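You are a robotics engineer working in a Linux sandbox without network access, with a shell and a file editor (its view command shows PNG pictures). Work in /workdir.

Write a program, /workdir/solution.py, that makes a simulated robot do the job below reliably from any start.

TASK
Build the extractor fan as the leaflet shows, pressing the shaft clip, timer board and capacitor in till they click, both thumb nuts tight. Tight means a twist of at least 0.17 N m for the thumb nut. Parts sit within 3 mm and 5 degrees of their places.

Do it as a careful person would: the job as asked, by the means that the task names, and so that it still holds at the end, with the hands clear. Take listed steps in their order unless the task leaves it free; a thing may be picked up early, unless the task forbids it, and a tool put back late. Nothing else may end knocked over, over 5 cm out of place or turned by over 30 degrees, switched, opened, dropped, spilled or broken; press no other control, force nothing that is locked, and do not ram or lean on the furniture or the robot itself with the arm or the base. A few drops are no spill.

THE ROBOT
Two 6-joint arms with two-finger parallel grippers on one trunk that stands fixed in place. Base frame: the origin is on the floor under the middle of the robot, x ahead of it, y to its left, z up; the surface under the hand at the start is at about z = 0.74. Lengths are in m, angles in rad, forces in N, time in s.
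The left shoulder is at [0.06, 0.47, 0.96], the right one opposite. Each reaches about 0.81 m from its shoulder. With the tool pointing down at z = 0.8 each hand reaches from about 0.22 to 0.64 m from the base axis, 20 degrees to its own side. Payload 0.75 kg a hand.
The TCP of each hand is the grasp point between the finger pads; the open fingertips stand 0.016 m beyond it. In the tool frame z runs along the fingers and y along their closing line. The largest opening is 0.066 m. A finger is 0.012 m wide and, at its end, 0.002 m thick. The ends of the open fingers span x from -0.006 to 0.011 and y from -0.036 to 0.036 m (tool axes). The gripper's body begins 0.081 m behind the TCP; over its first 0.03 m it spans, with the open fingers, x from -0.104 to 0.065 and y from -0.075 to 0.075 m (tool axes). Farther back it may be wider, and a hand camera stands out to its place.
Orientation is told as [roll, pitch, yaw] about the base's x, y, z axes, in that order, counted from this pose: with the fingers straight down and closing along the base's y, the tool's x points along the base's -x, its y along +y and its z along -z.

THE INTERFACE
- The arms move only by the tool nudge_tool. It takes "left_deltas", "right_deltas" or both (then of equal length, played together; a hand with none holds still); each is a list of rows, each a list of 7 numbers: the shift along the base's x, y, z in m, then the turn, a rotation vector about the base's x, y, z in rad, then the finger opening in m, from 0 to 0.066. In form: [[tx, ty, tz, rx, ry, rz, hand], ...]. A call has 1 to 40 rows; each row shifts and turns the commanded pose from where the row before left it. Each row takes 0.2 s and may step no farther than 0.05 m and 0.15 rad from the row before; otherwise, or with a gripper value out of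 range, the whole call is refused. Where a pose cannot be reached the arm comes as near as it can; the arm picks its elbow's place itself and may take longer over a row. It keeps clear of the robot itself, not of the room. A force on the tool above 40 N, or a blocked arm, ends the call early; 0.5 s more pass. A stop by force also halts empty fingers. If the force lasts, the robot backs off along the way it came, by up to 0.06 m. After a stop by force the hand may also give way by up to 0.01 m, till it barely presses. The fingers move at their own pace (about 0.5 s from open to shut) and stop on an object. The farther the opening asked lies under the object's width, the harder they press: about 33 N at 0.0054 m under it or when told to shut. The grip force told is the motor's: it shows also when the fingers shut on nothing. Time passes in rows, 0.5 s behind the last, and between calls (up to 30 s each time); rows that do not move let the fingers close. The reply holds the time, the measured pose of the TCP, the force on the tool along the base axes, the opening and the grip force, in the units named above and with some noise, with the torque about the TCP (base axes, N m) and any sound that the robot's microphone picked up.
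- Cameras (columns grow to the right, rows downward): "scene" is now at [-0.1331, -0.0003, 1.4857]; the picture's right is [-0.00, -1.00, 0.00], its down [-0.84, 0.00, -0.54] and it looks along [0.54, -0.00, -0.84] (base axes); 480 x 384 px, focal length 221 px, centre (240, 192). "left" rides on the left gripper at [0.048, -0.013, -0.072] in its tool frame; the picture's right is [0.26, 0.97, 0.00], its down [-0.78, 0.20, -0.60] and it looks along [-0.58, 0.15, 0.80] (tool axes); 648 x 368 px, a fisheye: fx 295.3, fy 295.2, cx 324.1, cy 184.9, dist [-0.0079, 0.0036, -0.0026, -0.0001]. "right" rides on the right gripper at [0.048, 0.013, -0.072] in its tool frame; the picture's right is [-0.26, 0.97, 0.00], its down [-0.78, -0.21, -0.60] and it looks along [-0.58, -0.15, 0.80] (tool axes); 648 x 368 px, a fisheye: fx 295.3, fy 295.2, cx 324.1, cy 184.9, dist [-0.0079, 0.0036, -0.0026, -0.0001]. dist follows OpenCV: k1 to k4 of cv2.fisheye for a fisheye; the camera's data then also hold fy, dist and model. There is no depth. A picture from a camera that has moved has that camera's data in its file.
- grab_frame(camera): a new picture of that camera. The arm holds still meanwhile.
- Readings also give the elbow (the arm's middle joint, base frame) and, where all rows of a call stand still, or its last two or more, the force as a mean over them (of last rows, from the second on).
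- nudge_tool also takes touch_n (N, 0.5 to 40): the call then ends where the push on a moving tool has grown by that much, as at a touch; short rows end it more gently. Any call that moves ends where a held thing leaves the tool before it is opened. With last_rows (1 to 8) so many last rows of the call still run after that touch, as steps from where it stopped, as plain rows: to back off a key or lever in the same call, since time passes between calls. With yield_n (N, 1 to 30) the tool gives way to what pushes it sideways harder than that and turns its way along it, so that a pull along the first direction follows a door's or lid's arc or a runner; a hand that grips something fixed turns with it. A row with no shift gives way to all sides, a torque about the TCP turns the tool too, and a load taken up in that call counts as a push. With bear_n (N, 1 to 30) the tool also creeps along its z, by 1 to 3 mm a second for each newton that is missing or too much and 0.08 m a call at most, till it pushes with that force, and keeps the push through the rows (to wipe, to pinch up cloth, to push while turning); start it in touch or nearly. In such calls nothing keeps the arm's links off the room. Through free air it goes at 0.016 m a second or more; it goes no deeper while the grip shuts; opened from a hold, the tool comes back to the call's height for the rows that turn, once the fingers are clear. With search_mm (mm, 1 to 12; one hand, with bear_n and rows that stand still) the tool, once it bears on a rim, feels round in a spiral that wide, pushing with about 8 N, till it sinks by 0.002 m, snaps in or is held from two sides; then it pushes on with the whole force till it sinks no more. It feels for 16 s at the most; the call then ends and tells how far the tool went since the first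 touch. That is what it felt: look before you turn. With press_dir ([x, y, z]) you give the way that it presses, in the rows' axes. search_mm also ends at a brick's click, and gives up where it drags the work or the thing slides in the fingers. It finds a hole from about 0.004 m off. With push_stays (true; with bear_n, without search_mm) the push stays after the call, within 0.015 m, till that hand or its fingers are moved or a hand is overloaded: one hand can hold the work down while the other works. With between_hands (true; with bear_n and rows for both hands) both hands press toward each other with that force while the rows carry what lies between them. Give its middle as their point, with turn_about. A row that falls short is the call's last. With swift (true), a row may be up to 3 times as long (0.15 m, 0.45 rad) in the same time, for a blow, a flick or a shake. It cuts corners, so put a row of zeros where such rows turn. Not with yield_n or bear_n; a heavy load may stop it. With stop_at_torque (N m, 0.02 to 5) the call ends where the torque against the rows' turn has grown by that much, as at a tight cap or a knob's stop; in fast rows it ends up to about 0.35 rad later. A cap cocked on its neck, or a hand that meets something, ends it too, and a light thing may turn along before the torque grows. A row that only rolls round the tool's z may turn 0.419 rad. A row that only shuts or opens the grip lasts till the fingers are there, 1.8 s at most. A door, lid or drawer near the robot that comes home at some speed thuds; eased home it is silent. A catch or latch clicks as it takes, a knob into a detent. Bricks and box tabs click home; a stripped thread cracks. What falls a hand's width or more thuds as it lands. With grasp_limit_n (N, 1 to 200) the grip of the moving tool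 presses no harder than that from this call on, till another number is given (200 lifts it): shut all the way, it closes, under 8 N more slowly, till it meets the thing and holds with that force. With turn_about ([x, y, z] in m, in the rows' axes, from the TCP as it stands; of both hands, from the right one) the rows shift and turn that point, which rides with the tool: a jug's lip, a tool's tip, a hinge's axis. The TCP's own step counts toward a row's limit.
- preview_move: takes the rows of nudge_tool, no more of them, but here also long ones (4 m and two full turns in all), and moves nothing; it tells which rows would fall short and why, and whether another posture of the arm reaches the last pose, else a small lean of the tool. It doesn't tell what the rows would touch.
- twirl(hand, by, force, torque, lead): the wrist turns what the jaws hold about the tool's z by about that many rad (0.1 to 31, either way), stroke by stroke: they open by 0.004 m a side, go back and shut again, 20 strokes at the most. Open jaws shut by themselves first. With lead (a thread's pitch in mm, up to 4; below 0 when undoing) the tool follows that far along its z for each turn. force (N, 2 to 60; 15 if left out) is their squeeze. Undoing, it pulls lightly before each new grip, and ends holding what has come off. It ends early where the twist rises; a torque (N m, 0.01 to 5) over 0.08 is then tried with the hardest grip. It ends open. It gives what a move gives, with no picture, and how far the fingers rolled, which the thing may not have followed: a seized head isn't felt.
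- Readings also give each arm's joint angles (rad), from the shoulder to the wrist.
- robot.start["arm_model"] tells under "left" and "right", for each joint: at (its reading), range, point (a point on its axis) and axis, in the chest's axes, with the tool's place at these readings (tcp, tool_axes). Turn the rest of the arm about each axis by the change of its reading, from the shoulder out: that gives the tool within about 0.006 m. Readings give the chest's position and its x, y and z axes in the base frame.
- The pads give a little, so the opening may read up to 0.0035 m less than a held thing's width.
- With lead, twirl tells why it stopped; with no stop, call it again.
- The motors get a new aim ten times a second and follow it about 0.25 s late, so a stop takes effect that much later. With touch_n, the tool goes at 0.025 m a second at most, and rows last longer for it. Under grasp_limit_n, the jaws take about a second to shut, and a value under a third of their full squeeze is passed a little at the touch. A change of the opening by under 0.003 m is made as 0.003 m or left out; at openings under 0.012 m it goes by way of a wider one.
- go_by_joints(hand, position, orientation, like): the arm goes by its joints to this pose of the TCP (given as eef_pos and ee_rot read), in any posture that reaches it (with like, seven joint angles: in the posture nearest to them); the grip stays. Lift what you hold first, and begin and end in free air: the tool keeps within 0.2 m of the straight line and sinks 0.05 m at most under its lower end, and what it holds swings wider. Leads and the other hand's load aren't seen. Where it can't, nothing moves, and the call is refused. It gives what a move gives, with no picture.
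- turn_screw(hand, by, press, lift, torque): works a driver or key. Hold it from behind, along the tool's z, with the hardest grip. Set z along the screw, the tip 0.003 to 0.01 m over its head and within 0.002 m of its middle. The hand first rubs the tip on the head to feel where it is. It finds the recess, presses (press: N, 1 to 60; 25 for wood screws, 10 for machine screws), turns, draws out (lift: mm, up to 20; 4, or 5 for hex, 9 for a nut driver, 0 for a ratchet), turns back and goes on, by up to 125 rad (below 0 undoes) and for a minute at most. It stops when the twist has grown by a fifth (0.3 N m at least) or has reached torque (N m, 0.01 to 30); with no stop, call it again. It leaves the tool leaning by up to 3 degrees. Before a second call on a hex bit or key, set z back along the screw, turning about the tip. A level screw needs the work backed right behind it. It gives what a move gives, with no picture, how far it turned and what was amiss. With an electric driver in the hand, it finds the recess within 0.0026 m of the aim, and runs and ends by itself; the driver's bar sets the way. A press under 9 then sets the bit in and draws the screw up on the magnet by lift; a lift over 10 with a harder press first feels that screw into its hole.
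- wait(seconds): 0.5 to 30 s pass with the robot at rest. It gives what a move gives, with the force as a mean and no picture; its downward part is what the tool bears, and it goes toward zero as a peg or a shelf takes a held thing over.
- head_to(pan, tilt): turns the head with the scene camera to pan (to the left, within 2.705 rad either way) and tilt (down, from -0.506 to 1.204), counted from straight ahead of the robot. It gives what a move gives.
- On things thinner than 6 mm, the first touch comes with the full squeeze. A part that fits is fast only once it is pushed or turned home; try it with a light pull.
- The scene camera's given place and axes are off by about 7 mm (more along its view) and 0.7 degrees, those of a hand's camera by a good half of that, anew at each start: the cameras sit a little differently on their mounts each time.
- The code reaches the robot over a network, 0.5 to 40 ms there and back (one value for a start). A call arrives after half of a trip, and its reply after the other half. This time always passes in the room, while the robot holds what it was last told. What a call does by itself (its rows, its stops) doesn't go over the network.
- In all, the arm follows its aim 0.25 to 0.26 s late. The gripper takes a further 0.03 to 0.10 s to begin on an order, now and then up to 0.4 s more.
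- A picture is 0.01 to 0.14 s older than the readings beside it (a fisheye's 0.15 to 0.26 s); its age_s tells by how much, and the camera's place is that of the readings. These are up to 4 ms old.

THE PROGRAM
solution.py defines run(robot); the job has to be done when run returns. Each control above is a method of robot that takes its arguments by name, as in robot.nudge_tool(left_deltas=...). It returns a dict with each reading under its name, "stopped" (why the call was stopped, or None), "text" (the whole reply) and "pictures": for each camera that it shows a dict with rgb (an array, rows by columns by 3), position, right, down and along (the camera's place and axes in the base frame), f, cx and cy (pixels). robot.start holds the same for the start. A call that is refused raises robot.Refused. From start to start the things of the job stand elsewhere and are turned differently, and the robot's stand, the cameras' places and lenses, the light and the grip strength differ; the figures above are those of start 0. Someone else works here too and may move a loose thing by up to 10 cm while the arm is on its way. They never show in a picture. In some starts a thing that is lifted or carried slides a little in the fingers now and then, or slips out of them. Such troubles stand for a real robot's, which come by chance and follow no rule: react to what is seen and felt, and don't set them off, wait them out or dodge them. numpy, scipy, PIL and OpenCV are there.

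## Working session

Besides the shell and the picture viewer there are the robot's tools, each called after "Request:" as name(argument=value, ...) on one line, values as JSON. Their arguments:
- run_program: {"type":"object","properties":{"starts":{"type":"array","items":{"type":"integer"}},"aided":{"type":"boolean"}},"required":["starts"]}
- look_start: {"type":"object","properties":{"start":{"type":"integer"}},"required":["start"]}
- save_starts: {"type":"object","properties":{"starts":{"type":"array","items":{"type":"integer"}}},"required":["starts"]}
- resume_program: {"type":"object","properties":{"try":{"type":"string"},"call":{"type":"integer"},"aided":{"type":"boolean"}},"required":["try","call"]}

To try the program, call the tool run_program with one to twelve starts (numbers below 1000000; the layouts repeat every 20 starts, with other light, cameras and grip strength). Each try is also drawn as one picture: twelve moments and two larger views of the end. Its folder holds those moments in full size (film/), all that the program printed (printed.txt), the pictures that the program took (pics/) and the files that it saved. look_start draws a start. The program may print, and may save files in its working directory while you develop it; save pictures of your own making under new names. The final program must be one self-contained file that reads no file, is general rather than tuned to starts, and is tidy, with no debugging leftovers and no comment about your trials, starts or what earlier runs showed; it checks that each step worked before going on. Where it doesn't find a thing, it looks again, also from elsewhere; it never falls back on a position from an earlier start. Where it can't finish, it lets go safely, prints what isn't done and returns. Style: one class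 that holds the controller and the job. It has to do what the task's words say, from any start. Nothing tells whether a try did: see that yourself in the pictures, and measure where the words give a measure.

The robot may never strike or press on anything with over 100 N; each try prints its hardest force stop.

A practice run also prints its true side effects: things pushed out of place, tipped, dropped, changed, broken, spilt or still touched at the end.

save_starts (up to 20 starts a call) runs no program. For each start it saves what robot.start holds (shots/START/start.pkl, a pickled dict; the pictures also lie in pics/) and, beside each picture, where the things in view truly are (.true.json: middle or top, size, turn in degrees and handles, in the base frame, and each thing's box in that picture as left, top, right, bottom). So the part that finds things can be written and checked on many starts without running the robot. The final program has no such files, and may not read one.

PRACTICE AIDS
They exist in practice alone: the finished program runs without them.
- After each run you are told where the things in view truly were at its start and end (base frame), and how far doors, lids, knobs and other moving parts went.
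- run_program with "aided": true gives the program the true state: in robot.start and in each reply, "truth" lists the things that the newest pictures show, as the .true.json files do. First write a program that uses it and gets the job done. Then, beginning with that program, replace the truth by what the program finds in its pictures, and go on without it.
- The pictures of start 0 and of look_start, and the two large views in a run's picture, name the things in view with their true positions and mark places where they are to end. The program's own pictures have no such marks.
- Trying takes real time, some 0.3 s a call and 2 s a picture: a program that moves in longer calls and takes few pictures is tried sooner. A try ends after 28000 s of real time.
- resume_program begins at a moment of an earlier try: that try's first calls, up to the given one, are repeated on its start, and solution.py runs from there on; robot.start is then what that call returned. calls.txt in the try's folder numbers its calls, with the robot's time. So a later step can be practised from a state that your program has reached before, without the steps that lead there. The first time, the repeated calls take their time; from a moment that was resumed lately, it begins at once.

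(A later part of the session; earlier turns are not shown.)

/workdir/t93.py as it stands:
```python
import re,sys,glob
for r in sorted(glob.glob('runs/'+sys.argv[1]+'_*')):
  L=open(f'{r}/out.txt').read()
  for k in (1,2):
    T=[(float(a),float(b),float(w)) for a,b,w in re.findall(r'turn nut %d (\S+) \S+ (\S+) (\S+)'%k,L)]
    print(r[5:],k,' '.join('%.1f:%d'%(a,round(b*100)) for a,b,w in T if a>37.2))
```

Request:
run_program(starts=[1002,1006,1009,1010,1014,120,129,136], aided=true)

```text
start 1002: the program ran to its end; ended at 1247 s after 698 calls; force stops 0; side effects: none; picture: runs/055_start1002/film.png
truly, at the start (base frame, m): fan housing middle [0.569, 0.069, 0.782], turned 173.0 degrees; draught flap middle [0.328, -0.082, 0.781], turned -80.0 degrees; rubber motor mount middle [0.421, 0.555, 0.748], turned -167.0 degrees; fan motor middle [0.346, 0.06, 0.763], turned -62.0 degrees; blue impeller middle [0.474, 0.274, 0.75], turned -14.0 degrees; grey inlet ring middle [0.623, 0.284, 0.747], turned -105.0 degrees; round lint filter middle [0.467, -0.237, 0.747], turned 7.0 degrees; grille cover middle [0.608, -0.149, 0.76], turned 92.0 degrees; red shaft clip middle [0.341, 0.226, 0.746], turned 76.0 degrees; timer board middle [0.369, -0.075, 0.779], turned -170.0 degrees; capacitor middle [0.469, -0.134, 0.752], turned 127.0 degrees; thumb nut middle [0.455, 0.368, 0.747], turned -41.0 degrees; thumb nut middle [0.361, 0.391, 0.747], turned 2.0 degrees; small slotted holder middle [0.351, -0.078, 0.756], turned -80.0 degrees
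truly, at the end (base frame, m): fan housing middle [0.313, 0.082, 0.782], turned 180.0 degrees; draught flap middle [0.328, -0.082, 0.781], turned -80.0 degrees; rubber motor mount middle [0.421, 0.555, 0.748], turned -167.0 degrees; fan motor middle [0.44, 0.082, 0.763], turned -67.0 degrees; blue impeller middle [0.474, 0.274, 0.75], turned -14.0 degrees; grey inlet ring middle [0.623, 0.284, 0.747], turned -105.0 degrees; round lint filter middle [0.467, -0.237, 0.747], turned 7.0 degrees; grille cover middle [0.314, 0.093, 0.806], turned 180.0 degrees; red shaft clip middle [0.341, 0.226, 0.746], turned 76.0 degrees; timer board middle [0.369, -0.075, 0.779], turned -170.0 degrees; thumb nut middle [0.238, 0.034, 0.819], turned -124.0 degrees; thumb nut middle [0.389, 0.153, 0.819], turned -115.0 degrees; small slotted holder middle [0.351, -0.078, 0.756], turned -80.0 degrees; leaflet middle [0.829, 0.092, 0.873], turned -94.0 degrees

start 1006: the program ran to its end; ended at 1161 s after 618 calls; force stops 0; side effects: none; picture: runs/055_start1006/film.png
truly, at the start (base frame, m): fan housing middle [0.567, 0.04, 0.782], turned 171.0 degrees; draught flap middle [0.361, -0.107, 0.781], turned -80.0 degrees; rubber motor mount middle [0.411, 0.17, 0.748], turned -71.0 degrees; fan motor middle [0.412, -0.002, 0.763], turned -32.0 degrees; blue impeller middle [0.582, 0.3, 0.75], turned 109.0 degrees; grey inlet ring middle [0.404, 0.286, 0.747], turned -178.0 degrees; round lint filter middle [0.365, -0.203, 0.747], turned 11.0 degrees; grille cover middle [0.678, -0.242, 0.76], turned -91.0 degrees; red shaft clip middle [0.708, 0.18, 0.746], turned -160.0 degrees; timer board middle [0.402, -0.099, 0.779], turned -170.0 degrees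; capacitor middle [0.413, -0.285, 0.752], turned -10.0 degrees; thumb nut middle [0.456, 0.426, 0.747], turned -128.0 degrees; thumb nut middle [0.507, -0.131, 0.747], turned 73.0 degrees; small slotted holder middle [0.384, -0.103, 0.756], turned -80.0 degrees
truly, at the end (base frame, m): fan housing middle [0.324, 0.08, 0.782], turned -165.0 degrees; draught flap middle [0.361, -0.107, 0.781], turned -80.0 degrees; rubber motor mount middle [0.455, 0.183, 0.748], turned -60.0 degrees; fan motor middle [0.435, -0.021, 0.763], turned -45.0 degrees; blue impeller middle [0.582, 0.3, 0.75], turned 109.0 degrees; grey inlet ring middle [0.404, 0.286, 0.747], turned -178.0 degrees; round lint filter middle [0.365, -0.203, 0.747], turned 11.0 degrees; grille cover middle [0.321, 0.091, 0.806], turned 16.0 degrees; timer board middle [0.402, -0.099, 0.779], turned -170.0 degrees; capacitor middle [0.413, -0.285, 0.752], turned -10.0 degrees; thumb nut middle [0.378, 0.168, 0.819], turned 65.0 degrees; thumb nut middle [0.264, 0.013, 0.819], turned 109.0 degrees; small slotted holder middle [0.384, -0.103, 0.756], turned -80.0 degrees

start 1009: the program ran to its end; ended at 1389 s after 764 calls; force stops 0; side effects: none; picture: runs/055_start1009/film.png
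truly, at the start (base frame, m): fan housing middle [0.549, 0.06, 0.782], turned -93.0 degrees; draught flap middle [0.492, -0.111, 0.781], turned -97.0 degrees; rubber motor mount middle [0.377, 0.158, 0.748], turned -21.0 degrees; fan motor middle [0.346, 0.273, 0.763], turned 63.0 degrees; blue impeller middle [0.332, 0.399, 0.75], turned -13.0 degrees; grey inlet ring middle [0.6, 0.423, 0.747], turned 115.0 degrees; round lint filter middle [0.37, -0.05, 0.747], turned 127.0 degrees; grille cover middle [0.701, -0.212, 0.76], turned 156.0 degrees; red shaft clip middle [0.536, 0.279, 0.746], turned -71.0 degrees; timer board middle [0.533, -0.116, 0.779], turned 173.0 degrees; capacitor middle [0.521, -0.339, 0.752], turned -31.0 degrees; thumb nut middle [0.348, 0.068, 0.747], turned 84.0 degrees; thumb nut middle [0.432, 0.357, 0.747], turned 178.0 degrees; small slotted holder middle [0.514, -0.114, 0.756], turned -97.0 degrees
truly, at the end (base frame, m): fan housing middle [0.33, -0.061, 0.782], turned -96.0 degrees; draught flap middle [0.492, -0.111, 0.781], turned -97.0 degrees; rubber motor mount middle [0.377, 0.158, 0.748], turned -21.0 degrees; fan motor middle [0.346, 0.273, 0.763], turned 63.0 degrees; blue impeller middle [0.332, 0.399, 0.75], turned -13.0 degrees; grey inlet ring middle [0.6, 0.423, 0.747], turned 115.0 degrees; round lint filter middle [0.359, -0.213, 0.747], turned 111.0 degrees; grille cover middle [0.319, -0.059, 0.806], turned 84.0 degrees; red shaft clip middle [0.536, 0.279, 0.746], turned -71.0 degrees; timer board middle [0.533, -0.116, 0.779], turned 173.0 degrees; capacitor middle [0.521, -0.339, 0.752], turned -31.0 degrees; thumb nut middle [0.37, -0.14, 0.819], turned 72.0 degrees; thumb nut middle [0.267, 0.022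, 0.819], turned 51.0 degrees; small slotted holder middle [0.514, -0.114, 0.756], turned -97.0 degrees

start 1010: the program ran to its end; ended at 1564 s after 927 calls; force stops 0; side effects: none; picture: runs/055_start1010/film.png
truly, at the start (base frame, m): fan housing middle [0.593, 0.178, 0.782], turned 72.0 degrees; draught flap middle [0.379, -0.013, 0.781], turned -92.0 degrees; rubber motor mount middle [0.578, 0.478, 0.748], turned 37.0 degrees; fan motor middle [0.576, 0.379, 0.763], turned -115.0 degrees; blue impeller middle [0.471, 0.63, 0.75], turned 17.0 degrees; grey inlet ring middle [0.627, 0.599, 0.747], turned 113.0 degrees; round lint filter middle [0.353, -0.221, 0.747], turned -95.0 degrees; grille cover middle [0.635, -0.125, 0.76], turned 80.0 degrees; red shaft clip middle [0.695, 0.322, 0.746], turned 151.0 degrees; timer board middle [0.421, -0.014, 0.779], turned 178.0 degrees; capacitor middle [0.515, 0.019, 0.752], turned -168.0 degrees; thumb nut middle [0.217, 0.324, 0.747], turned -79.0 degrees; thumb nut middle [0.447, 0.277, 0.747], turned -147.0 degrees; small slotted holder middle [0.402, -0.013, 0.756], turned -92.0 degrees
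truly, at the end (base frame, m): fan housing middle [0.313, 0.113, 0.782], turned 22.0 degrees; draught flap middle [0.379, -0.013, 0.781], turned -92.0 degrees; rubber motor mount middle [0.578, 0.478, 0.748], turned 37.0 degrees; fan motor middle [0.576, 0.379, 0.763], turned -115.0 degrees; blue impeller middle [0.471, 0.63, 0.75], turned 17.0 degrees; grey inlet ring middle [0.627, 0.599, 0.747], turned 113.0 degrees; round lint filter middle [0.353, -0.221, 0.747], turned -95.0 degrees; grille cover middle [0.317, 0.102, 0.806], turned 22.0 degrees; timer board middle [0.421, -0.014, 0.779], turned 178.0 degrees; capacitor middle [0.515, 0.019, 0.752], turned -168.0 degrees; thumb nut middle [0.364, 0.186, 0.819], turned 100.0 degrees; thumb nut middle [0.271, 0.019, 0.819], turned 6.0 degrees; small slotted holder middle [0.402, -0.013, 0.756], turned -92.0 degrees

start 1014: the program ran to its end; ended at 1256 s after 723 calls; force stops 0; side effects: none; picture: runs/055_start1014/film.png
truly, at the start (base frame, m): fan housing middle [0.418, 0.341, 0.782], turned 2.0 degrees; draught flap middle [0.55, 0.105, 0.781], turned -64.0 degrees; rubber motor mount middle [0.429, 0.166, 0.748], turned -155.0 degrees; fan motor middle [0.571, 0.331, 0.763], turned -138.0 degrees; blue impeller middle [0.319, 0.558, 0.75], turned 142.0 degrees; grey inlet ring middle [0.616, 0.455, 0.747], turned 144.0 degrees; round lint filter middle [0.39, -0.18, 0.747], turned -83.0 degrees; grille cover middle [0.565, -0.057, 0.76], turned -11.0 degrees; timer board middle [0.587, 0.124, 0.779], turned -154.0 degrees; capacitor middle [0.439, 0.083, 0.752], turned -126.0 degrees; thumb nut middle [0.481, 0.542, 0.747], turned -146.0 degrees; small slotted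 holder middle [0.57, 0.115, 0.756], turned -64.0 degrees
truly, at the end (base frame, m): fan housing middle [0.312, 0.036, 0.782], turned 82.0 degrees; draught flap middle [0.55, 0.105, 0.781], turned -64.0 degrees; rubber motor mount middle [0.429, 0.166, 0.748], turned -155.0 degrees; fan motor middle [0.571, 0.331, 0.763], turned -138.0 degrees; blue impeller middle [0.319, 0.558, 0.75], turned 142.0 degrees; round lint filter middle [0.39, -0.18, 0.747], turned -83.0 degrees; grille cover middle [0.324, 0.034, 0.806], turned 81.0 degrees; red shaft clip middle [0.565, 0.244, 0.746], turned -108.0 degrees; timer board middle [0.587, 0.124, 0.779], turned -154.0 degrees; capacitor middle [0.439, 0.083, 0.752], turned -126.0 degrees; thumb nut middle [0.372, -0.049, 0.819], turned -12.0 degrees; thumb nut middle [0.275, 0.117, 0.819], turned -142.0 degrees; small slotted holder middle [0.57, 0.115, 0.756], turned -64.0 degrees

start 120: the program ran to its end; ended at 1163 s after 642 calls; force stops 0; side effects: none; picture: runs/055_start120/film.png
truly, at the start (base frame, m): fan housing middle [0.628, 0.126, 0.782], turned 81.0 degrees; draught flap middle [0.514, -0.051, 0.781], turned -96.0 degrees; rubber motor mount middle [0.423, 0.221, 0.748], turned -94.0 degrees; fan motor middle [0.38, 0.08, 0.763], turned 76.0 degrees; blue impeller middle [0.449, 0.456, 0.75], turned -55.0 degrees; grey inlet ring middle [0.617, 0.58, 0.747], turned -163.0 degrees; round lint filter middle [0.344, -0.171, 0.747], turned 98.0 degrees; grille cover middle [0.612, -0.231, 0.76], turned -12.0 degrees; red shaft clip middle [0.434, 0.374, 0.746], turned -164.0 degrees; timer board middle [0.555, -0.055, 0.779], turned 174.0 degrees; capacitor middle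 [0.43, -0.06, 0.752], turned 105.0 degrees; thumb nut middle [0.507, 0.338, 0.747], turned -108.0 degrees; thumb nut middle [0.453, 0.126, 0.747], turned 91.0 degrees; small slotted holder middle [0.536, -0.053, 0.756], turned -96.0 degrees
truly, at the end (base frame, m): fan housing middle [0.313, 0.058, 0.782], turned -126.0 degrees; draught flap middle [0.514, -0.051, 0.781], turned -96.0 degrees; rubber motor mount middle [0.423, 0.221, 0.748], turned -94.0 degrees; fan motor middle [0.357, 0.21, 0.763], turned 76.0 degrees; blue impeller middle [0.449, 0.456, 0.75], turned -55.0 degrees; grey inlet ring middle [0.617, 0.58, 0.747], turned -163.0 degrees; round lint filter middle [0.344, -0.171, 0.747], turned 98.0 degrees; grille cover middle [0.304, 0.065, 0.806], turned 54.0 degrees; timer board middle [0.555, -0.055, 0.779], turned 174.0 degrees; capacitor middle [0.43, -0.06, 0.752], turned 105.0 degrees; thumb nut middle [0.3, 0.161, 0.819], turned 105.0 degrees; thumb nut middle [0.308, -0.031, 0.819], turned 150.0 degrees; small slotted holder middle [0.536, -0.053, 0.756], turned -96.0 degrees

start 129: the program ran to its end; ended at 1152 s after 637 calls; force stops 0; side effects: none; picture: runs/055_start129/film.png
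truly, at the start (base frame, m): fan housing middle [0.549, 0.06, 0.782], turned -93.0 degrees; draught flap middle [0.492, -0.111, 0.781], turned -97.0 degrees; rubber motor mount middle [0.377, 0.158, 0.748], turned -21.0 degrees; fan motor middle [0.346, 0.273, 0.763], turned 63.0 degrees; blue impeller middle [0.332, 0.399, 0.75], turned -13.0 degrees; grey inlet ring middle [0.6, 0.423, 0.747], turned 115.0 degrees; round lint filter middle [0.37, -0.05, 0.747], turned 127.0 degrees; grille cover middle [0.701, -0.212, 0.76], turned 156.0 degrees; red shaft clip middle [0.536, 0.279, 0.746], turned -71.0 degrees; timer board middle [0.533, -0.116, 0.779], turned 173.0 degrees; capacitor middle [0.521, -0.339, 0.752], turned -31.0 degrees; thumb nut middle [0.348, 0.068, 0.747], turned 84.0 degrees; thumb nut middle [0.432, 0.357, 0.747], turned 178.0 degrees; small slotted holder middle [0.514, -0.114, 0.756], turned -97.0 degrees
truly, at the end (base frame, m): fan housing middle [0.324, -0.063, 0.782], turned -93.0 degrees; draught flap middle [0.492, -0.111, 0.781], turned -97.0 degrees; rubber motor mount middle [0.377, 0.158, 0.748], turned -21.0 degrees; fan motor middle [0.346, 0.273, 0.763], turned 63.0 degrees; blue impeller middle [0.332, 0.399, 0.75], turned -13.0 degrees; grey inlet ring middle [0.6, 0.423, 0.747], turned 115.0 degrees; round lint filter middle [0.358, -0.214, 0.747], turned 112.0 degrees; grille cover middle [0.313, -0.063, 0.806], turned 86.0 degrees; red shaft clip middle [0.536, 0.279, 0.746], turned -71.0 degrees; timer board middle [0.533, -0.116, 0.779], turned 173.0 degrees; capacitor middle [0.521, -0.339, 0.752], turned -31.0 degrees; thumb nut middle [0.369, -0.141, 0.819], turned 92.0 degrees; thumb nut middle [0.257,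 0.016, 0.819], turned 25.0 degrees; small slotted holder middle [0.514, -0.114, 0.756], turned -97.0 degrees

start 136: the program ran to its end; ended at 1266 s after 704 calls; force stops 0; side effects: none; picture: runs/055_start136/film.png
truly, at the start (base frame, m): fan housing middle [0.354, 0.134, 0.782], turned 88.0 degrees; draught flap middle [0.433, -0.056, 0.781], turned -101.0 degrees; rubber motor mount middle [0.323, -0.045, 0.748], turned 155.0 degrees; fan motor middle [0.358, 0.362, 0.763], turned -85.0 degrees; blue impeller middle [0.345, 0.48, 0.75], turned 0.0 degrees; grey inlet ring middle [0.503, 0.365, 0.747], turned -22.0 degrees; round lint filter middle [0.468, -0.245, 0.747], turned 0.0 degrees; grille cover middle [0.609, -0.123, 0.76], turned 88.0 degrees; red shaft clip middle [0.579, 0.485, 0.746], turned 155.0 degrees; timer board middle [0.474, -0.064, 0.779], turned 169.0 degrees; capacitor middle [0.503, 0.101, 0.752], turned 170.0 degrees; thumb nut middle [0.514, 0.248, 0.747], turned 5.0 degrees; thumb nut middle [0.56, 0.156, 0.747], turned 56.0 degrees; small slotted holder middle [0.456, -0.061, 0.756], turned -101.0 degrees
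truly, at the end (base frame, m): fan housing middle [0.326, 0.054, 0.782], turned -108.0 degrees; draught flap middle [0.433, -0.056, 0.781], turned -101.0 degrees; rubber motor mount middle [0.304, -0.09, 0.748], turned 138.0 degrees; fan motor middle [0.358, 0.362, 0.763], turned -85.0 degrees; blue impeller middle [0.345, 0.48, 0.75], turned 0.0 degrees; grey inlet ring middle [0.503, 0.365, 0.747], turned -22.0 degrees; round lint filter middle [0.468, -0.245, 0.747], turned 0.0 degrees; grille cover middle [0.315, 0.057, 0.806], turned 72.0 degrees; red shaft clip middle [0.579, 0.485, 0.746], turned 155.0 degrees; timer board middle [0.474, -0.064, 0.779], turned 169.0 degrees; capacitor middle [0.503, 0.101, 0.752], turned 170.0 degrees; thumb nut middle [0.349, -0.032, 0.819], turned -51.0 degrees; thumb nut middle [0.281, 0.148, 0.819], turned -50.0 degrees; small slotted holder middle [0.456, -0.061, 0.756], turned -101.0 degrees
truly, parts that move: oak table power points switch turns from -7 (shut) to 7 (open) degrees: -7 at the start, -7 to -7 on the way, -7 at the end
```

```bash
cd /workdir; for r in runs/055_*; do echo $r; grep -h "true0\|true firm\|tightened\|brace \|!!\|slipped" $r/out.txt | sed -e 's/array(\[[^]]*\]), //g' -e 's/^\[[0-9]* [0-9]*s\] *//' | tr '\n' ';' | sed 's/true firm //g; s/; *brace/\nbrace/g' | cut -c1-420; echo; done
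```

```text
runs/055_start1002
!! nudge_tool stopped in row 9 (right hand): the held thing left the tool; the commanded pose is now the measured one ['heard: thud', 'stopped in row 9 (right hand): the held thing left the tool; the commanded pose is now the measured one'];!! nudge_tool stopped in row 5 (right hand): the held thing left the tool; the commanded pose is now the measured one ['stopped in row 5 (right hand): the held thing left the tool
brace left 0.41 0.59 4.1 [ 0.2  -0.34 -0.01];true0 [(55, -179.0)];(62, 179.0) ;(62, -180.0) ;(56, -179.0) ;(55, 180.0) ;tightened nut 1 [0.26 0.18 0.27 0.16] 0.27;true tightened (55, 180.0) 
brace left 0.43 0.59 3.8 [-0.08 -0.15  0.12];true0 [(55, 180.0)];(55, 179.0) ;tightened nut 1 [0.26 0.18 0.27 0.16 0.21] 0.27;true tightened (55, 179.0) 
brace right 0.25 0.6 23.5 [-0.21 -0.62 -0.04];true0 [(55, 180.0), (151, 180.0)];(73, -180.0) (56, -180.0);(72, 180.0) (56, 180.0);(66, 180.0) (56, 180.0);(65, 180.0) (56, 180.0);tightened nut 2 [0.19 0.2  0.23 0.24] 0.24;true tightened (65, 180.0) (56, 180.0);

runs/055_start1006
!! nudge_tool stopped in row 7 (right hand): the held thing left the tool; the commanded pose is now the measured one ['stopped in row 7 (right hand): the held thing left the tool; the commanded pose is now the measured one']
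brace left 0.24 0.6 4.0 [-0.13  0.22 -0.17];true0 [(278, -166.0)];(278, -167.0) ;(276, -166.0) ;tightened nut 1 [0.31 0.36] 0.36;true tightened (275, -165.0) 
brace right 0.22 0.4 22.7 [ 0.04 -0.49 -0.66];true0 [(276, -166.0), (339, -166.0)];(263, -166.0) (274, -166.0);(230, -166.0) (274, -166.0);tightened nut 2 [0.24 0.37] 0.37;true tightened (230, -165.0) (274, -165.0);

runs/055_start1009
brace left 0.09 0.4 3.9 [-0.01  0.75 -0.53];true0 [(174, -91.0)];(170, -91.0) ;(169, -91.0) ;(168, -91.0) ;(169, -92.0) ;tightened nut 1 [0.37 0.26 0.17 0.24] 0.37;true tightened (169, -92.0) ;!! nudge_tool stopped in row 6 (left hand): the held thing left the tool; the commanded pose is now the measured one ['stopped in row 6 (left hand): the held thing left the tool; the commanded pose is now the measured one']
brace right 0.14 0.4 22.9 [-1.01 -0.61  0.59];true0 [(168, -92.0), (263, -92.0)];(158, -94.0) (169, -94.0);!! nudge_tool stopped in row 3 (left hand): the held thing left the tool; the commanded pose is now the measured one ['stopped in row 3 (left hand): the held thing left the tool; the commanded pose is now the measured one'];(160, -97.0) (169, -97.0);slipped 14.0;tightened nut 2 [0.28 0.16] 0.28;true tightened (1
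brace right 0.16 0.4 23.0 [-0.93 -0.91 -1.38];true0 [(169, -96.0), (160, -96.0)];(147, -96.0) (168, -96.0);tightened nut 2 [0.28 0.16 0.28] 0.28;true tightened (147, -96.0) (168, -96.0);

runs/055_start1010
brace right 0.13 0.4 18.4 [ 0.61 -1.09  0.65];true0 [(75, 26.0)];!! nudge_tool stopped in row 2 (left hand): the held thing left the tool; the commanded pose is now the measured one ['stopped in row 2 (left hand): the held thing left the tool; the commanded pose is now the measured one'];None ;slipped 0.0;tightened nut 1 [0.16] 0.16;true tightened (168, 20.0) 
brace right 0.18 0.41 4.0 [ 0.13 -0.04  1.13];true0 [(168, 20.0)];(87, 18.0) ;(81, 20.0) ;(78, 21.0) ;slipped 18.4;tightened nut 1 [0.16 0.16 0.22 0.2 ] 0.22;true tightened (78, 22.0) 
brace right 0.17 0.4 4.0 [-0.08 -0.04  1.29];true0 [(78, 23.0)];(76, 24.0) ;tightened nut 1 [0.16 0.16 0.22 0.2  0.23] 0.23;true tightened (76, 24.0) 
brace left 0.26 0.59 23.0 [-0.64  0.41 -0.01];true0 [(77, 24.0), (161, 24.0)];(131, 24.0) (75, 24.0);(86, 24.0) (74, 24.0);(87, 23.0) (75, 23.0);!! nudge_tool stopped in row 4 (right hand): the held thing left the tool; the commanded pose is now the measured one ['stopped in row 4 (right hand): the held thing left the tool; the commanded pose is now the measured one'];(91, 20.0) (75, 20.0);tightened nut 2 [0.18 0.22 
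brace left 0.28 0.6 23.4 [ 0.29  0.22 -0.42];true0 [(75, 21.0), (91, 21.0)];(354, 20.0) (76, 20.0);!! nudge_tool stopped in row 4 (right hand): the held thing left the tool; the commanded pose is now the measured one ['stopped in row 4 (right hand): the held thing left the tool; the commanded pose is now the measured one'];(354, 16.0) (78, 16.0);slipped 13.7;tightened nut 2 [0.18 0.22 0.17 0.16 0.18 0.16] 0.22;true t
brace left 0.28 0.6 23.4 [ 0.43 -0.02 -0.66];true0 [(77, 21.0), (353, 21.0)];(350, 22.0) (77, 22.0);(344, 22.0) (78, 22.0);tightened nut 2 [0.18 0.22 0.17 0.16 0.18 0.16 0.18 0.24] 0.24;true tightened (344, 22.0) (78, 22.0);

runs/055_start1014
brace right 0.05 0.4 3.8 [-0.77 -0.86 -0.28];true0 [(136, 90.0)];(140, 89.0) ;(140, 88.0) ;!! nudge_tool stopped in row 4 (left hand): the held thing left the tool; the commanded pose is now the measured one ['stopped in row 4 (left hand): the held thing left the tool; the commanded pose is now the measured one'];(139, 86.0) ;slipped 18.0;tightened nut 1 [0.32 0.22 0.16] 0.32;true tightened (139, 86.0) 
brace right 0.04 0.4 3.8 [-0.5   0.37 -1.24];true0 [(139, 86.0)];(139, 85.0) ;tightened nut 1 [0.32 0.22 0.16 0.29] 0.32;true tightened (139, 85.0) 
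brace left 0.16 0.39 23.5 [-0.32 -0.43 -2.44];true0 [(139, 85.0), None];(269, 85.0) (137, 85.0);(267, 85.0) (137, 85.0);(267, 84.0) (137, 84.0);(267, 84.0) (137, 84.0);tightened nut 2 [0.28 0.22 0.25 0.18] 0.28;true tightened (266, 83.0) (137, 83.0)
brace left 0.17 0.39 23.5 [ 0.22  0.64 -1.53];true0 [(136, 83.0), (266, 83.0)];(266, 83.0) (136, 83.0);tightened nut 2 [0.28 0.22 0.25 0.18 0.21] 0.28;true tightened (266, 82.0) (136, 82.0);

runs/055_start120
brace left 0.24 0.39 3.7 [0.01 0.34 1.15];true0 [(284, -120.0)];(276, -121.0) ;(275, -123.0) ;!! nudge_tool stopped in row 4 (right hand): the held thing left the tool; the commanded pose is now the measured one ['stopped in row 4 (right hand): the held thing left the tool; the commanded pose is now the measured one'];(285, -125.0) ;slipped 0.0;tightened nut 1 [0.25 0.27 0.16] 0.27;true tightened (285, -125.0) 
brace left 0.24 0.4 3.9 [ 0.1   0.27 -0.6 ];true0 [(285, -125.0)];(277, -125.0) ;tightened nut 1 [0.25 0.27 0.16 0.28] 0.28;true tightened (277, -125.0) 
brace right 0.1 0.4 23.1 [ 0.19 -0.09 -0.17];true0 [(278, -126.0), (342, -126.0)];(253, -127.0) (276, -127.0);(231, -127.0) (276, -127.0);tightened nut 2 [0.31 0.35] 0.35;true tightened (231, -126.0) (276, -126.0);

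runs/055_start129
brace left 0.1 0.4 4.0 [-0.36 -0.1  -0.03];true0 [(189, -91.0)];(185, -91.0) ;(185, -92.0) ;(184, -92.0) ;(184, -92.0) ;tightened nut 1 [0.33 0.26 0.24 0.23] 0.33;true tightened (184, -92.0) 
brace right 0.15 0.4 23.5 [ 0.14 -0.33 -1.01];true0 [(184, -92.0), (222, -92.0)];(120, -93.0) (185, -93.0);(119, -93.0) (185, -93.0);(119, -93.0) (185, -93.0);(118, -93.0) (185, -93.0);tightened nut 2 [0.32 0.26 0.26 0.21] 0.32;true tightened (118, -93.0) (185, -93.0);

runs/055_start136
brace left 0.2 0.4 3.9 [-0.52 -0.29  0.07];true0 [(80, -104.0)];(58, -104.0) ;(58, -105.0) ;(57, -105.0) ;slipped 17.4;tightened nut 1 [0.34 0.23 0.24] 0.34;true tightened (57, -106.0) 
brace left 0.21 0.4 3.9 [ 0.16  0.28 -0.21];true0 [(58, -107.0)];(57, -107.0) ;tightened nut 1 [0.34 0.23 0.24 0.26] 0.34;true tightened (56, -107.0) 
brace right 0.1 0.4 22.8 [-0.35 -1.25 -2.23];true0 [(56, -107.0), None];(91, -107.0) (57, -107.0);(59, -108.0) (57, -108.0);(58, -108.0) (57, -108.0);(59, -108.0) (57, -108.0);tightened nut 2 [0.22 0.31 0.19 0.25] 0.31;true tightened (58, -108.0) (57, -108.0);
```

```bash
cd /workdir && for s in 1014 120 1002; do echo == $s; sed -n '/SOFT/,$p' runs/053_start$s/out.txt | grep "spin\|SOFT\|grip " | sed -e 's/^\[[0-9]* [0-9]*s\] *//' | awk '{ if ($1=="spin") {n=split($0,a,"("); printf "%s:%s@%s ", $2,$4,a[n]} else print $0}' | sed 's/, [-0-9.]*)//g'; echo; done; echo; grep "turn nut 2" runs/055_start1010/out.txt | awk '$6>36' | sed -e 's/^\[[0-9]* [0-9]*s\] *turn nut 2//' | cut -c1-120 | head -70
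```

```text
== 1014
SOFT right nut 2
grip 22.8 0.05 (array([-74.8 , -59.57,  79.  ]), -98
-0.8:-0.026@-98 -0.6:-0.048@-97 -0.4:-0.056@-86 -0.2:-0.063@-74 0.0:-0.041@-63 0.2:-0.066@-51 0.4:-0.043@-40 0.6:-0.053@-29 0.8:-0.038@-16 1.0:-0.033@-6 1.2:-0.038@6 1.4:-0.003@17 1.28:0.095@11 1.16:0.095@4 1.04:0.084@-3 0.92:0.115@-9 0.8:0.127@-16 0.68:0.114@-22 0.56:0.130@-28 0.44:0.147@-34 0.32:0.144@-41 0.2:0.172@-48 0.08:0.157@-55 -0.04:0.144@-62 -0.16:0.157@-68 -0.28:0.147@-75 -0.4:0.177@-81 -0.52:0.184@-87 -0.64:0.260@-93 -0.76:0.222@-98 -0.88:0.187@-99 -1.0:0.059@-99 -1.12:0.105@-99 -1.24:0.170@-99 
== 120

== 1002
SOFT right nut 2
grip 22.6 0.03 (array([-74.78, -58.82,  79.  ]), -54
-0.8:-0.123@-53 -0.6:-0.138@-41 -0.4:-0.086@-30 -0.2:-0.083@-18 0.0:-0.093@-7 0.2:-0.081@4 0.4:-0.086@16 0.6:-0.075@28 0.8:-0.093@39 1.0:-0.098@51 1.2:-0.085@63 1.4:-0.066@74 1.28:0.002@68 1.16:-0.013@61 1.04:0.007@54 0.92:0.007@47 0.8:0.037@40 0.68:0.035@33 0.56:0.012@26 0.44:-0.001@19 0.32:0.004@13 0.2:0.005@6 0.08:-0.015@-1 -0.04:0.002@-8 -0.16:0.025@-15 -0.28:-0.011@-21 -0.4:0.035@-28 -0.52:0.042@-35 -0.64:0.057@-41 -0.76:0.072@-47 -0.88:0.122@-52 -1.0:0.132@-56 -1.12:0.100@-56 -1.24:0.097@-57 -1.36:0.074@-57 -1.48:-0.015@-57 -1.6:0.130@-57 -1.72:0.119@-58 SOFT right nut 2
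grip 22.1 0.02 (array([-75.78, -58.83,  79.  ]), -58
-0.8:-0.154@-55 -0.6:-0.144@-43 -0.4:-0.077@-31 -0.2:-0.082@-20 0.0:-0.092@-8 0.2:-0.077@3 0.4:-0.085@15 0.6:-0.062@26 0.8:-0.062@38 1.0:-0.075@50 1.2:-0.090@61 1.4:-0.050@73 1.28:0.025@67 1.16:0.013@60 1.04:0.013@54 0.92:0.010@47 0.8:0.003@40 0.68:0.023@33 0.56:0.031@26 0.44:0.008@19 0.32:-0.012@13 0.2:0.010@6 0.08:-0.007@-2 -0.04:0.008@-9 -0.16:-0.017@-16 -0.28:0.013@-23 -0.4:0.023@-29 -0.52:0.045@-35 -0.64:0.081@-41 -0.76:0.093@-46 -0.88:0.120@-50 -1.0:0.138@-53 -1.12:0.113@-53 -1.24:0.010@-53 -1.36:0.090@-53 

 36.1 1.3 0.06 22.0 [-0.68  0.25 -0.45] [0.53, -0.32, 8.86] [1.31, 3.6, -3.95]
 36.4 1.0 0.04 22.0 [-0.67  0.25 -0.46] [-0.05, -1.51, 9.11] [1.29, 2.73, -3.77]
 36.7 0.7 0.02 22.0 [-0.67  0.25 -0.45] [0.06, -1.94, 8.73] [1.12, 2.87, -4.02]
 37.0 0.4 0.06 22.0 [-0.67  0.25 -0.45] [0.03, -1.59, 8.91] [1.42, 2.93, -4.03]
 37.3 0.1 0.05 22.0 [-0.57  0.15 -0.75] [-0.4, -1.13, 6.99] [1.6, 4.39, -3.14]
 37.6 -0.2 0.07 22.0 [-1.18  0.04 -1.15] [0.19, -1.86, 7.6] [1.19, 2.34, -3.2]
 37.9 -0.5 0.11 22.0 [-1.17 -0.06 -0.66] [0.4, -1.36, 10.0] [-0.58, 0.15, -4.81]
 38.2 -0.8 0.18 22.0 [-1.37  0.04 -0.66] [0.73, -1.36, 8.63] [0.48, 1.76, -3.56]
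 38.35 -0.95 0.1 22.0 [-1.57  0.14 -0.66] [0.86, -1.25, 9.92] [-0.66, 0.04, -3.58]
 38.5 2.05 0.15 22.0 [-0.88 -0.05 -0.34] [0.69, -1.31, 9.11] [0.77, 2.84, -1.41]
 38.65 1.9 0.15 22.0 [-0.88 -0.04 -0.34] [1.02, -0.55, 9.16] [-0.84, -0.73, -0.24]
 38.8 1.75 0.2 22.0 [-0.78 -0.14 -0.34] [1.26, -0.99, 9.47] [-1.04, -0.8, -1.14]
 38.95 1.6 0.22 22.0 [-0.78 -0.14 -0.34] [1.24, -0.87, 9.54] [-1.77, -1.73, -1.46]
 39.1 1.45 0.21 22.0 [-1.08 -0.14 -0.35] [0.09, -1.02, 8.7] [-1.45, -1.51, -1.97]
 39.25 1.3 0.2 22.3 [-1.18 -0.25 -0.35] [1.06, -0.68, 9.89] [-1.08, -0.92, -1.92]
 39.4 1.15 -0.0 22.3 [-1.37 -0.45 -0.07] [0.41, -0.34, 10.09] [-2.42, -2.97, -1.12]
 39.55 2.05 0.17 22.0 [ 0.41  1.56 -0.73] [0.05, -0.31, 8.87] [1.45, 3.28, -1.77]
 39.7 1.9 0.13 22.0 [ 0.21  1.45 -0.64] [-0.01, -0.67, 8.36] [1.88, 3.75, -2.15]
 39.85 1.75 -0.02 19.4 [ 2.94 -0.15 -0.44] [-0.47, -1.34, 8.63] [2.18, 2.54, -2.04]
 40.0 2.05 0.16 22.0 [-0.09  0.76 -1.64] [-0.15, -0.53, 8.4] [1.35, 3.16, -2.09]
 40.15 1.9 0.03 21.2 [ 0.12  0.25 -1.54] [-0.77, -1.68, 7.92] [1.07, 2.29, -2.65]
 40.3 1.75 -0.01 18.7 [ 1.12 -0.35 -1.23] [-0.15, -0.71, 9.07] [2.7, 3.33, -2.5]
 40.45 2.05 0.08 22.0 [-1.27  0.28 -0.04] [-0.12, -1.26, 10.05] [-1.16, 0.02, -0.09]
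 40.6 1.9 0.11 22.0 [-1.37  0.68 -0.05] [0.6, -1.21, 10.1] [-0.22, 0.62, -0.3]
 40.75 1.75 0.08 22.0 [-1.57  0.77 -0.05] [0.45, -1.54, 9.83] [0.97, 2.74, -0.19]
 40.9 1.6 0.1 22.0 [-1.37  0.97 -0.15] [0.07, -2.23, 9.63] [1.23, 4.05, 0.05]
 41.05 1.45 0.15 22.0 [-1.57  1.17 -0.15] [0.86, -2.38, 9.97] [1.27, 3.23, -0.15]
 41.2 1.3 0.12 22.0 [-1.77  1.37  0.84] [0.85, -2.15, 9.48] [0.53, 2.07, 0.17]
 41.35 1.15 0.12 22.0 [-1.47  1.57  0.85] [0.59, -2.49, 9.55] [0.81, 3.62, 0.07]
 41.5 1.0 0.14 22.0 [-1.76  1.86  1.04] [0.78, -3.01, 9.92] [1.02, 3.43, -0.05]
 41.65 0.85 0.12 22.3 [-1.46  1.76  1.05] [0.73, -2.71, 8.96] [0.43, 2.59, -0.26]
 41.8 0.7 0.13 22.3 [-1.86  1.95  0.23] [0.08, -2.67, 8.0] [0.7, 3.1, 0.09]
 41.95 0.55 0.11 22.3 [-1.87  1.66 -0.15] [0.48, -2.01, 10.12] [2.26, 5.32, -0.1]
 42.1 0.4 0.08 23.0 [-2.05  0.64 -0.2 ] [0.92, -1.68, 8.97] [-1.52, -1.54, 0.27]
 42.25 0.25 0.07 23.0 [-1.66  1.64 -0.57] [0.5, -1.17, 10.15] [0.9, 2.37, -0.16]
 42.4 0.1 0.04 22.3 [-1.35  1.44 -0.57] [0.5, -1.63, 10.52] [0.78, 2.18, 0.15]
 42.55 -0.05 0.13 22.0 [-1.55  1.24 -0.48] [0.98, -1.33, 10.6] [0.8, 1.78, 0.01]
 42.7 -0.2 0.12 22.7 [-1.66  1.14 -0.46] [0.64, -1.16, 10.95] [1.19, 3.13, -0.11]
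 42.85 -0.35 0.16 23.0 [-1.56  1.14 -0.47] [0.65, -1.32, 10.4] [-0.12, -0.68, 0.04]
 43.0 -0.5 0.07 22.7 [-0.16  1.84 -0.64] [0.51, -2.68, 9.94] [0.53, 1.56, 3.19]
 43.15 -0.65 0.05 22.3 [-0.25  1.34 -0.65] [0.25, -2.11, 9.43] [1.03, 1.05, 3.68]
 43.3 -0.8 0.13 22.3 [ 0.34  1.34 -0.64] [0.53, -0.97, 10.62] [-0.07, -0.49, 0.34]
 43.45 -0.95 0.18 22.3 [-0.27  1.55 -0.63] [0.64, -0.74, 10.75] [0.03, 0.18, 0.04]
 43.6 -1.1 0.1 22.7 [ 0.13  0.86 -1.01] [0.79, -1.13, 10.15] [0.93, -0.05, 0.8]
 43.75 2.05 0.14 22.3 [-1.86 -0.13 -1.39] [0.03, -1.45, 9.21] [-2.05, -2.67, -1.93]
 43.9 1.9 0.06 22.7 [-0.86 -0.33 -1.57] [0.33, -1.58, 10.23] [1.02, 2.2, -1.59]
 44.05 1.75 0.08 21.6 [ 1.15 -1.13 -1.46] [0.46, -1.74, 10.12] [1.02, 1.6, -1.88]
 44.2 1.6 0.04 20.9 [ 1.46 -1.94 -1.37] [-0.15, -1.42, 9.77] [1.48, 0.88, -2.48]
 44.35 1.45 -0.19 19.8 [ 1.07 -2.55 -1.19] [-0.07, -0.78, 9.93] [0.43, -1.98, -2.94]
 44.5 1.3 -0.01 18.0 [ 0.87 -2.26 -1.2 ] [0.15, 0.08, 10.77] [-0.39, -0.87, -0.77]
 44.65 2.05 0.18 22.7 [-0.66 -0.82 -0.37] [0.08, -0.96, 8.88] [-1.94, -2.99, 0.21]
 44.8 1.9 0.11 23.0 [-1.35  0.06 -0.22] [-0.38, 0.22, 9.61] [-1.93, -4.47, -1.3]
 44.95 2.05 0.12 22.3 [-0.16  0.26 -0.89] [-0.39, -0.14, 9.94] [1.43, 2.93, -1.51]
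 45.1 1.9 0.12 22.7 [-0.66  0.47 -0.88] [-0.27, -1.16, 9.65] [1.54, 5.11, -2.33]
 45.25 1.75 0.12 23.0 [-1.55  0.45 -0.91] [-0.52, -1.26, 8.99] [1.07, 4.95, -2.44]
 45.4 1.6 0.05 22.3 [-0.55 -0.25 -0.61] [-0.39, -1.39, 8.23] [0.77, 1.97, -4.7]
 45.55 1.45 0.15 22.0 [-0.55  0.15 -0.6 ] [0.19, -2.07, 8.05] [1.36, 4.86, -4.19]
 45.7 1.3 0.24 22.7 [-1.25  0.65  0.48] [-0.07, -1.89, 8.33] [1.56, 3.11, -3.71]
```

```bash
cd /workdir && python3 t93.py 055 | cut -c1-230; python3 t93.py 045 | grep "127\|138\|120\|136" | cut -c1-260
```

```text
055_start1002 1 37.3:8 37.6:26 37.8:21 37.9:4 38.0:18 38.2:5 38.4:15 38.5:5 38.6:19 38.8:27 39.0:23 39.1:11 39.2:15 39.4:15 39.5:3 39.7:16 39.9:21
055_start1002 2 37.3:-2 37.6:2 37.9:10 38.2:13 38.5:15 38.6:17 38.8:18 39.0:17 39.1:19 39.2:19 39.4:16 39.5:1 39.7:13 39.9:20 40.0:2 40.1:4 40.3:22 40.5:23 40.6:1 40.8:4 40.9:12 41.0:24
055_start1006 1 37.3:4 37.6:13 37.8:22 37.9:23 38.0:31 38.2:18 38.4:9 38.5:36
055_start1006 2 37.3:0 37.6:3 37.9:10 38.2:15 38.4:5 38.5:11 38.6:14 38.8:15 39.0:17 39.1:24 39.2:23 39.4:18 39.5:15 39.7:-2 39.9:22 40.0:26 40.1:28 40.3:30 40.5:37
055_start1009 1 37.3:7 37.6:15 37.8:1 37.9:18 38.0:33 38.2:37 38.4:27 38.5:13 38.6:3 38.8:22 39.0:26 39.1:8 39.2:17 39.4:0 39.5:11 39.7:-1 39.9:24
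055_start1009 2 37.3:4 37.6:9 37.9:13 38.0:13 38.2:8 38.4:18 38.5:21 38.6:23 38.8:19 39.0:28 39.1:24 39.2:27 39.4:25 39.5:27 39.6:23 39.8:9 39.9:25 40.0:28
055_start1010 1 37.3:5 37.5:-4 37.6:-4 37.8:0 37.9:-1 38.0:5 38.2:4 38.4:4 38.5:-3 38.6:0 38.8:6 39.0:8 39.1:16 39.2:-2 39.4:-5 39.5:15 39.7:22 39.9:20 40.0:1 40.1:1 40.3:13 40.5:14 40.6:-8 40.8:6 40.9:20 41.0:-3 41.2:10 41.4:15 4
055_start1010 2 37.3:5 37.6:7 37.9:11 38.2:18 38.4:10 38.5:15 38.6:15 38.8:20 39.0:22 39.1:21 39.2:20 39.4:0 39.5:17 39.7:13 39.9:-2 40.0:16 40.1:3 40.3:-1 40.5:8 40.6:11 40.8:8 40.9:10 41.0:15 41.2:12 41.4:12 41.5:14 41.6:12 41.8
055_start1014 1 37.3:3 37.6:9 37.9:20 38.0:32 38.2:32 38.4:-6 38.5:16 38.6:22 38.8:0 39.0:15 39.1:4 39.2:13 39.4:0 39.5:29
055_start1014 2 37.3:7 37.6:12 37.9:19 38.0:16 38.2:16 38.4:17 38.5:16 38.6:19 38.8:28 39.0:28 39.1:24 39.2:22 39.4:19 39.5:16 39.7:22 39.9:16 40.0:10 40.1:14 40.3:25 40.5:-5 40.6:13 40.8:18 40.9:-3 41.0:11 41.2:21
055_start120 1 37.3:4 37.6:18 37.8:25 37.9:19 38.0:21 38.2:27 38.4:-7 38.5:28
055_start120 2 37.3:0 37.6:9 37.9:4 38.2:7 38.5:15 38.6:17 38.8:20 39.0:17 39.1:31 39.2:25 39.4:24 39.5:8 39.7:8 39.9:16 40.0:29 40.1:30 40.3:35
055_start129 1 37.3:5 37.6:16 37.8:23 37.9:33 38.0:25 38.2:21 38.4:26 38.5:2 38.6:19 38.8:24 39.0:-5 39.1:16 39.2:23
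055_start129 2 37.3:3 37.6:7 37.9:12 38.2:12 38.5:15 38.6:17 38.8:18 39.0:21 39.1:24 39.2:26 39.4:25 39.5:32 39.6:27 39.8:26 39.9:3 40.0:26 40.2:1 40.4:21
055_start136 1 37.3:0 37.6:14 37.8:19 37.9:30 38.0:34 38.2:23 38.4:15 38.5:23 38.6:1 38.8:5 39.0:24 39.1:10 39.2:-6 39.4:17 39.5:26
055_start136 2 37.3:9 37.6:6 37.9:16 38.0:14 38.2:15 38.4:15 38.5:21 38.6:20 38.8:22 39.0:12 39.1:-11 39.2:24 39.4:23 39.5:27 39.7:25 39.9:31 40.0:25 40.1:10 40.3:13 40.5:19 40.6:-4 40.8:18 40.9:25
045_start120 1 37.3:-2 37.6:4 37.9:12 38.2:28
045_start120 2 37.3:9 37.6:9 37.9:8 38.2:8 38.5:16 38.6:16 38.8:22 39.0:24 39.1:21 39.2:23 39.4:23 39.5:30
045_start127 1 37.3:3 37.6:5 37.9:3 38.2:6 38.5:7 38.8:20 39.0:18 39.1:15 39.2:23 39.4:12 39.5:30
045_start127 2 37.3:2 37.6:0 37.9:8 38.2:24 38.4:35
045_start136 1 37.3:2 37.6:6 37.9:15 38.0:23 38.2:36
045_start136 2 37.3:-2 37.6:0 37.9:6 38.2:11 38.5:20 38.6:16 38.8:22 39.0:18 39.1:19 39.2:24 39.4:25 39.5:25 39.6:23
045_start138 1 37.3:1 37.6:3 37.9:3 38.2:-1 38.5:3 38.8:2 39.1:4 39.4:11 39.6:8 39.9:24 40.0:20 40.2:7 40.4:14 40.5:18 40.6:9 40.8:12 41.0:20 41.1:14 41.2:5 41.4:13 41.5:-7 41.7:-10 41.9:3 42.0:-5 42.1:13 42.3:13 42.5:10 42.6:25 42.8:18 42.9:16 43.0:21 43.2:15
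045_start138 2 37.3:-1 37.6:4 37.9:1 38.2:4 38.5:1 38.8:6 39.1:7 39.4:10 39.6:16 39.8:11 39.9:9 40.0:17 40.2:19 40.4:20 40.5:24 40.6:27 40.8:20 41.0:2 41.1:2 41.2:25 41.4:28
```

```bash
cd /workdir && cat > t95.py <<'EOF'
import re,sys,glob,numpy as np,collections
C=collections.Counter(); D=collections.Counter(); N=[]
for pre in sys.argv[1:]:
 for r in sorted(glob.glob('runs/'+pre+'_*')):
  L=open(f'{r}/out.txt').read()
  for k in (1,2):
    T=np.array([(float(a),float(s),float(b),float(w)) for a,s,b,w in re.findall(r'turn nut %d (\S+) (\S+) (\S+) (\S+)'%k,L)])
    if len(T)<20: continue
    e=T[T[:,0]<36]; m=np.median(e[:,3]); N.append((m,e[:,2].mean(),e[:,2].std(),e[:,2].max()))
    C.update(np.round(e[:,3]-m,1)); D.update(np.round(T[T[:,0]>37.5][:,3]-m,1))
print(sorted((float(a),b) for a,b in C.items())); print(sorted((float(a),b) for a,b in D.items())); N=np.array(N); print(np.percentile(N,[0,10,50,90,100],axis=0).round(3))
EOF
python3 t95.py 053 055
```

```text
[(-1.0, 1), (-0.8, 13), (-0.7, 11), (-0.5, 4), (-0.3, 39), (-0.2, 7), (-0.1, 16), (0.0, 941), (0.1, 7), (0.2, 55), (0.3, 47), (0.4, 7), (0.5, 6), (0.6, 3), (0.7, 27)]
[(-9.8, 1), (-8.6, 1), (-7.4, 1), (-5.1, 1), (-4.8, 3), (-4.6, 1), (-4.3, 5), (-4.0, 1), (-3.8, 2), (-3.6, 3), (-3.3, 2), (-3.0, 1), (-2.9, 1), (-2.8, 1), (-2.6, 1), (-2.5, 2), (-2.4, 1), (-2.2, 2), (-2.1, 1), (-1.9, 1), (-1.8, 2), (-1.5, 2), (-1.4, 1), (-1.2, 4), (-1.1, 2), (-1.0, 13), (-0.9, 13), (-0.8, 6), (-0.7, 36), (-0.6, 5), (-0.5, 10), (-0.4, 7), (-0.3, 14), (-0.2, 6), (-0.1, 3), (0.0, 138), (0.1, 6), (0.2, 23), (0.3, 35), (0.4, 6), (0.5, 12), (0.6, 2), (0.7, 16), (0.8, 2), (0.9, 5), (1.0, 8)]
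[[2.170e+01 1.000e-03 1.700e-02 4.000e-02]
 [2.171e+01 1.400e-02 1.900e-02 5.000e-02]
 [2.195e+01 2.400e-02 2.200e-02 7.000e-02]
 [2.280e+01 3.600e-02 2.500e-02 9.000e-02]
 [2.300e+01 5.100e-02 2.700e-02 1.000e-01]]
```

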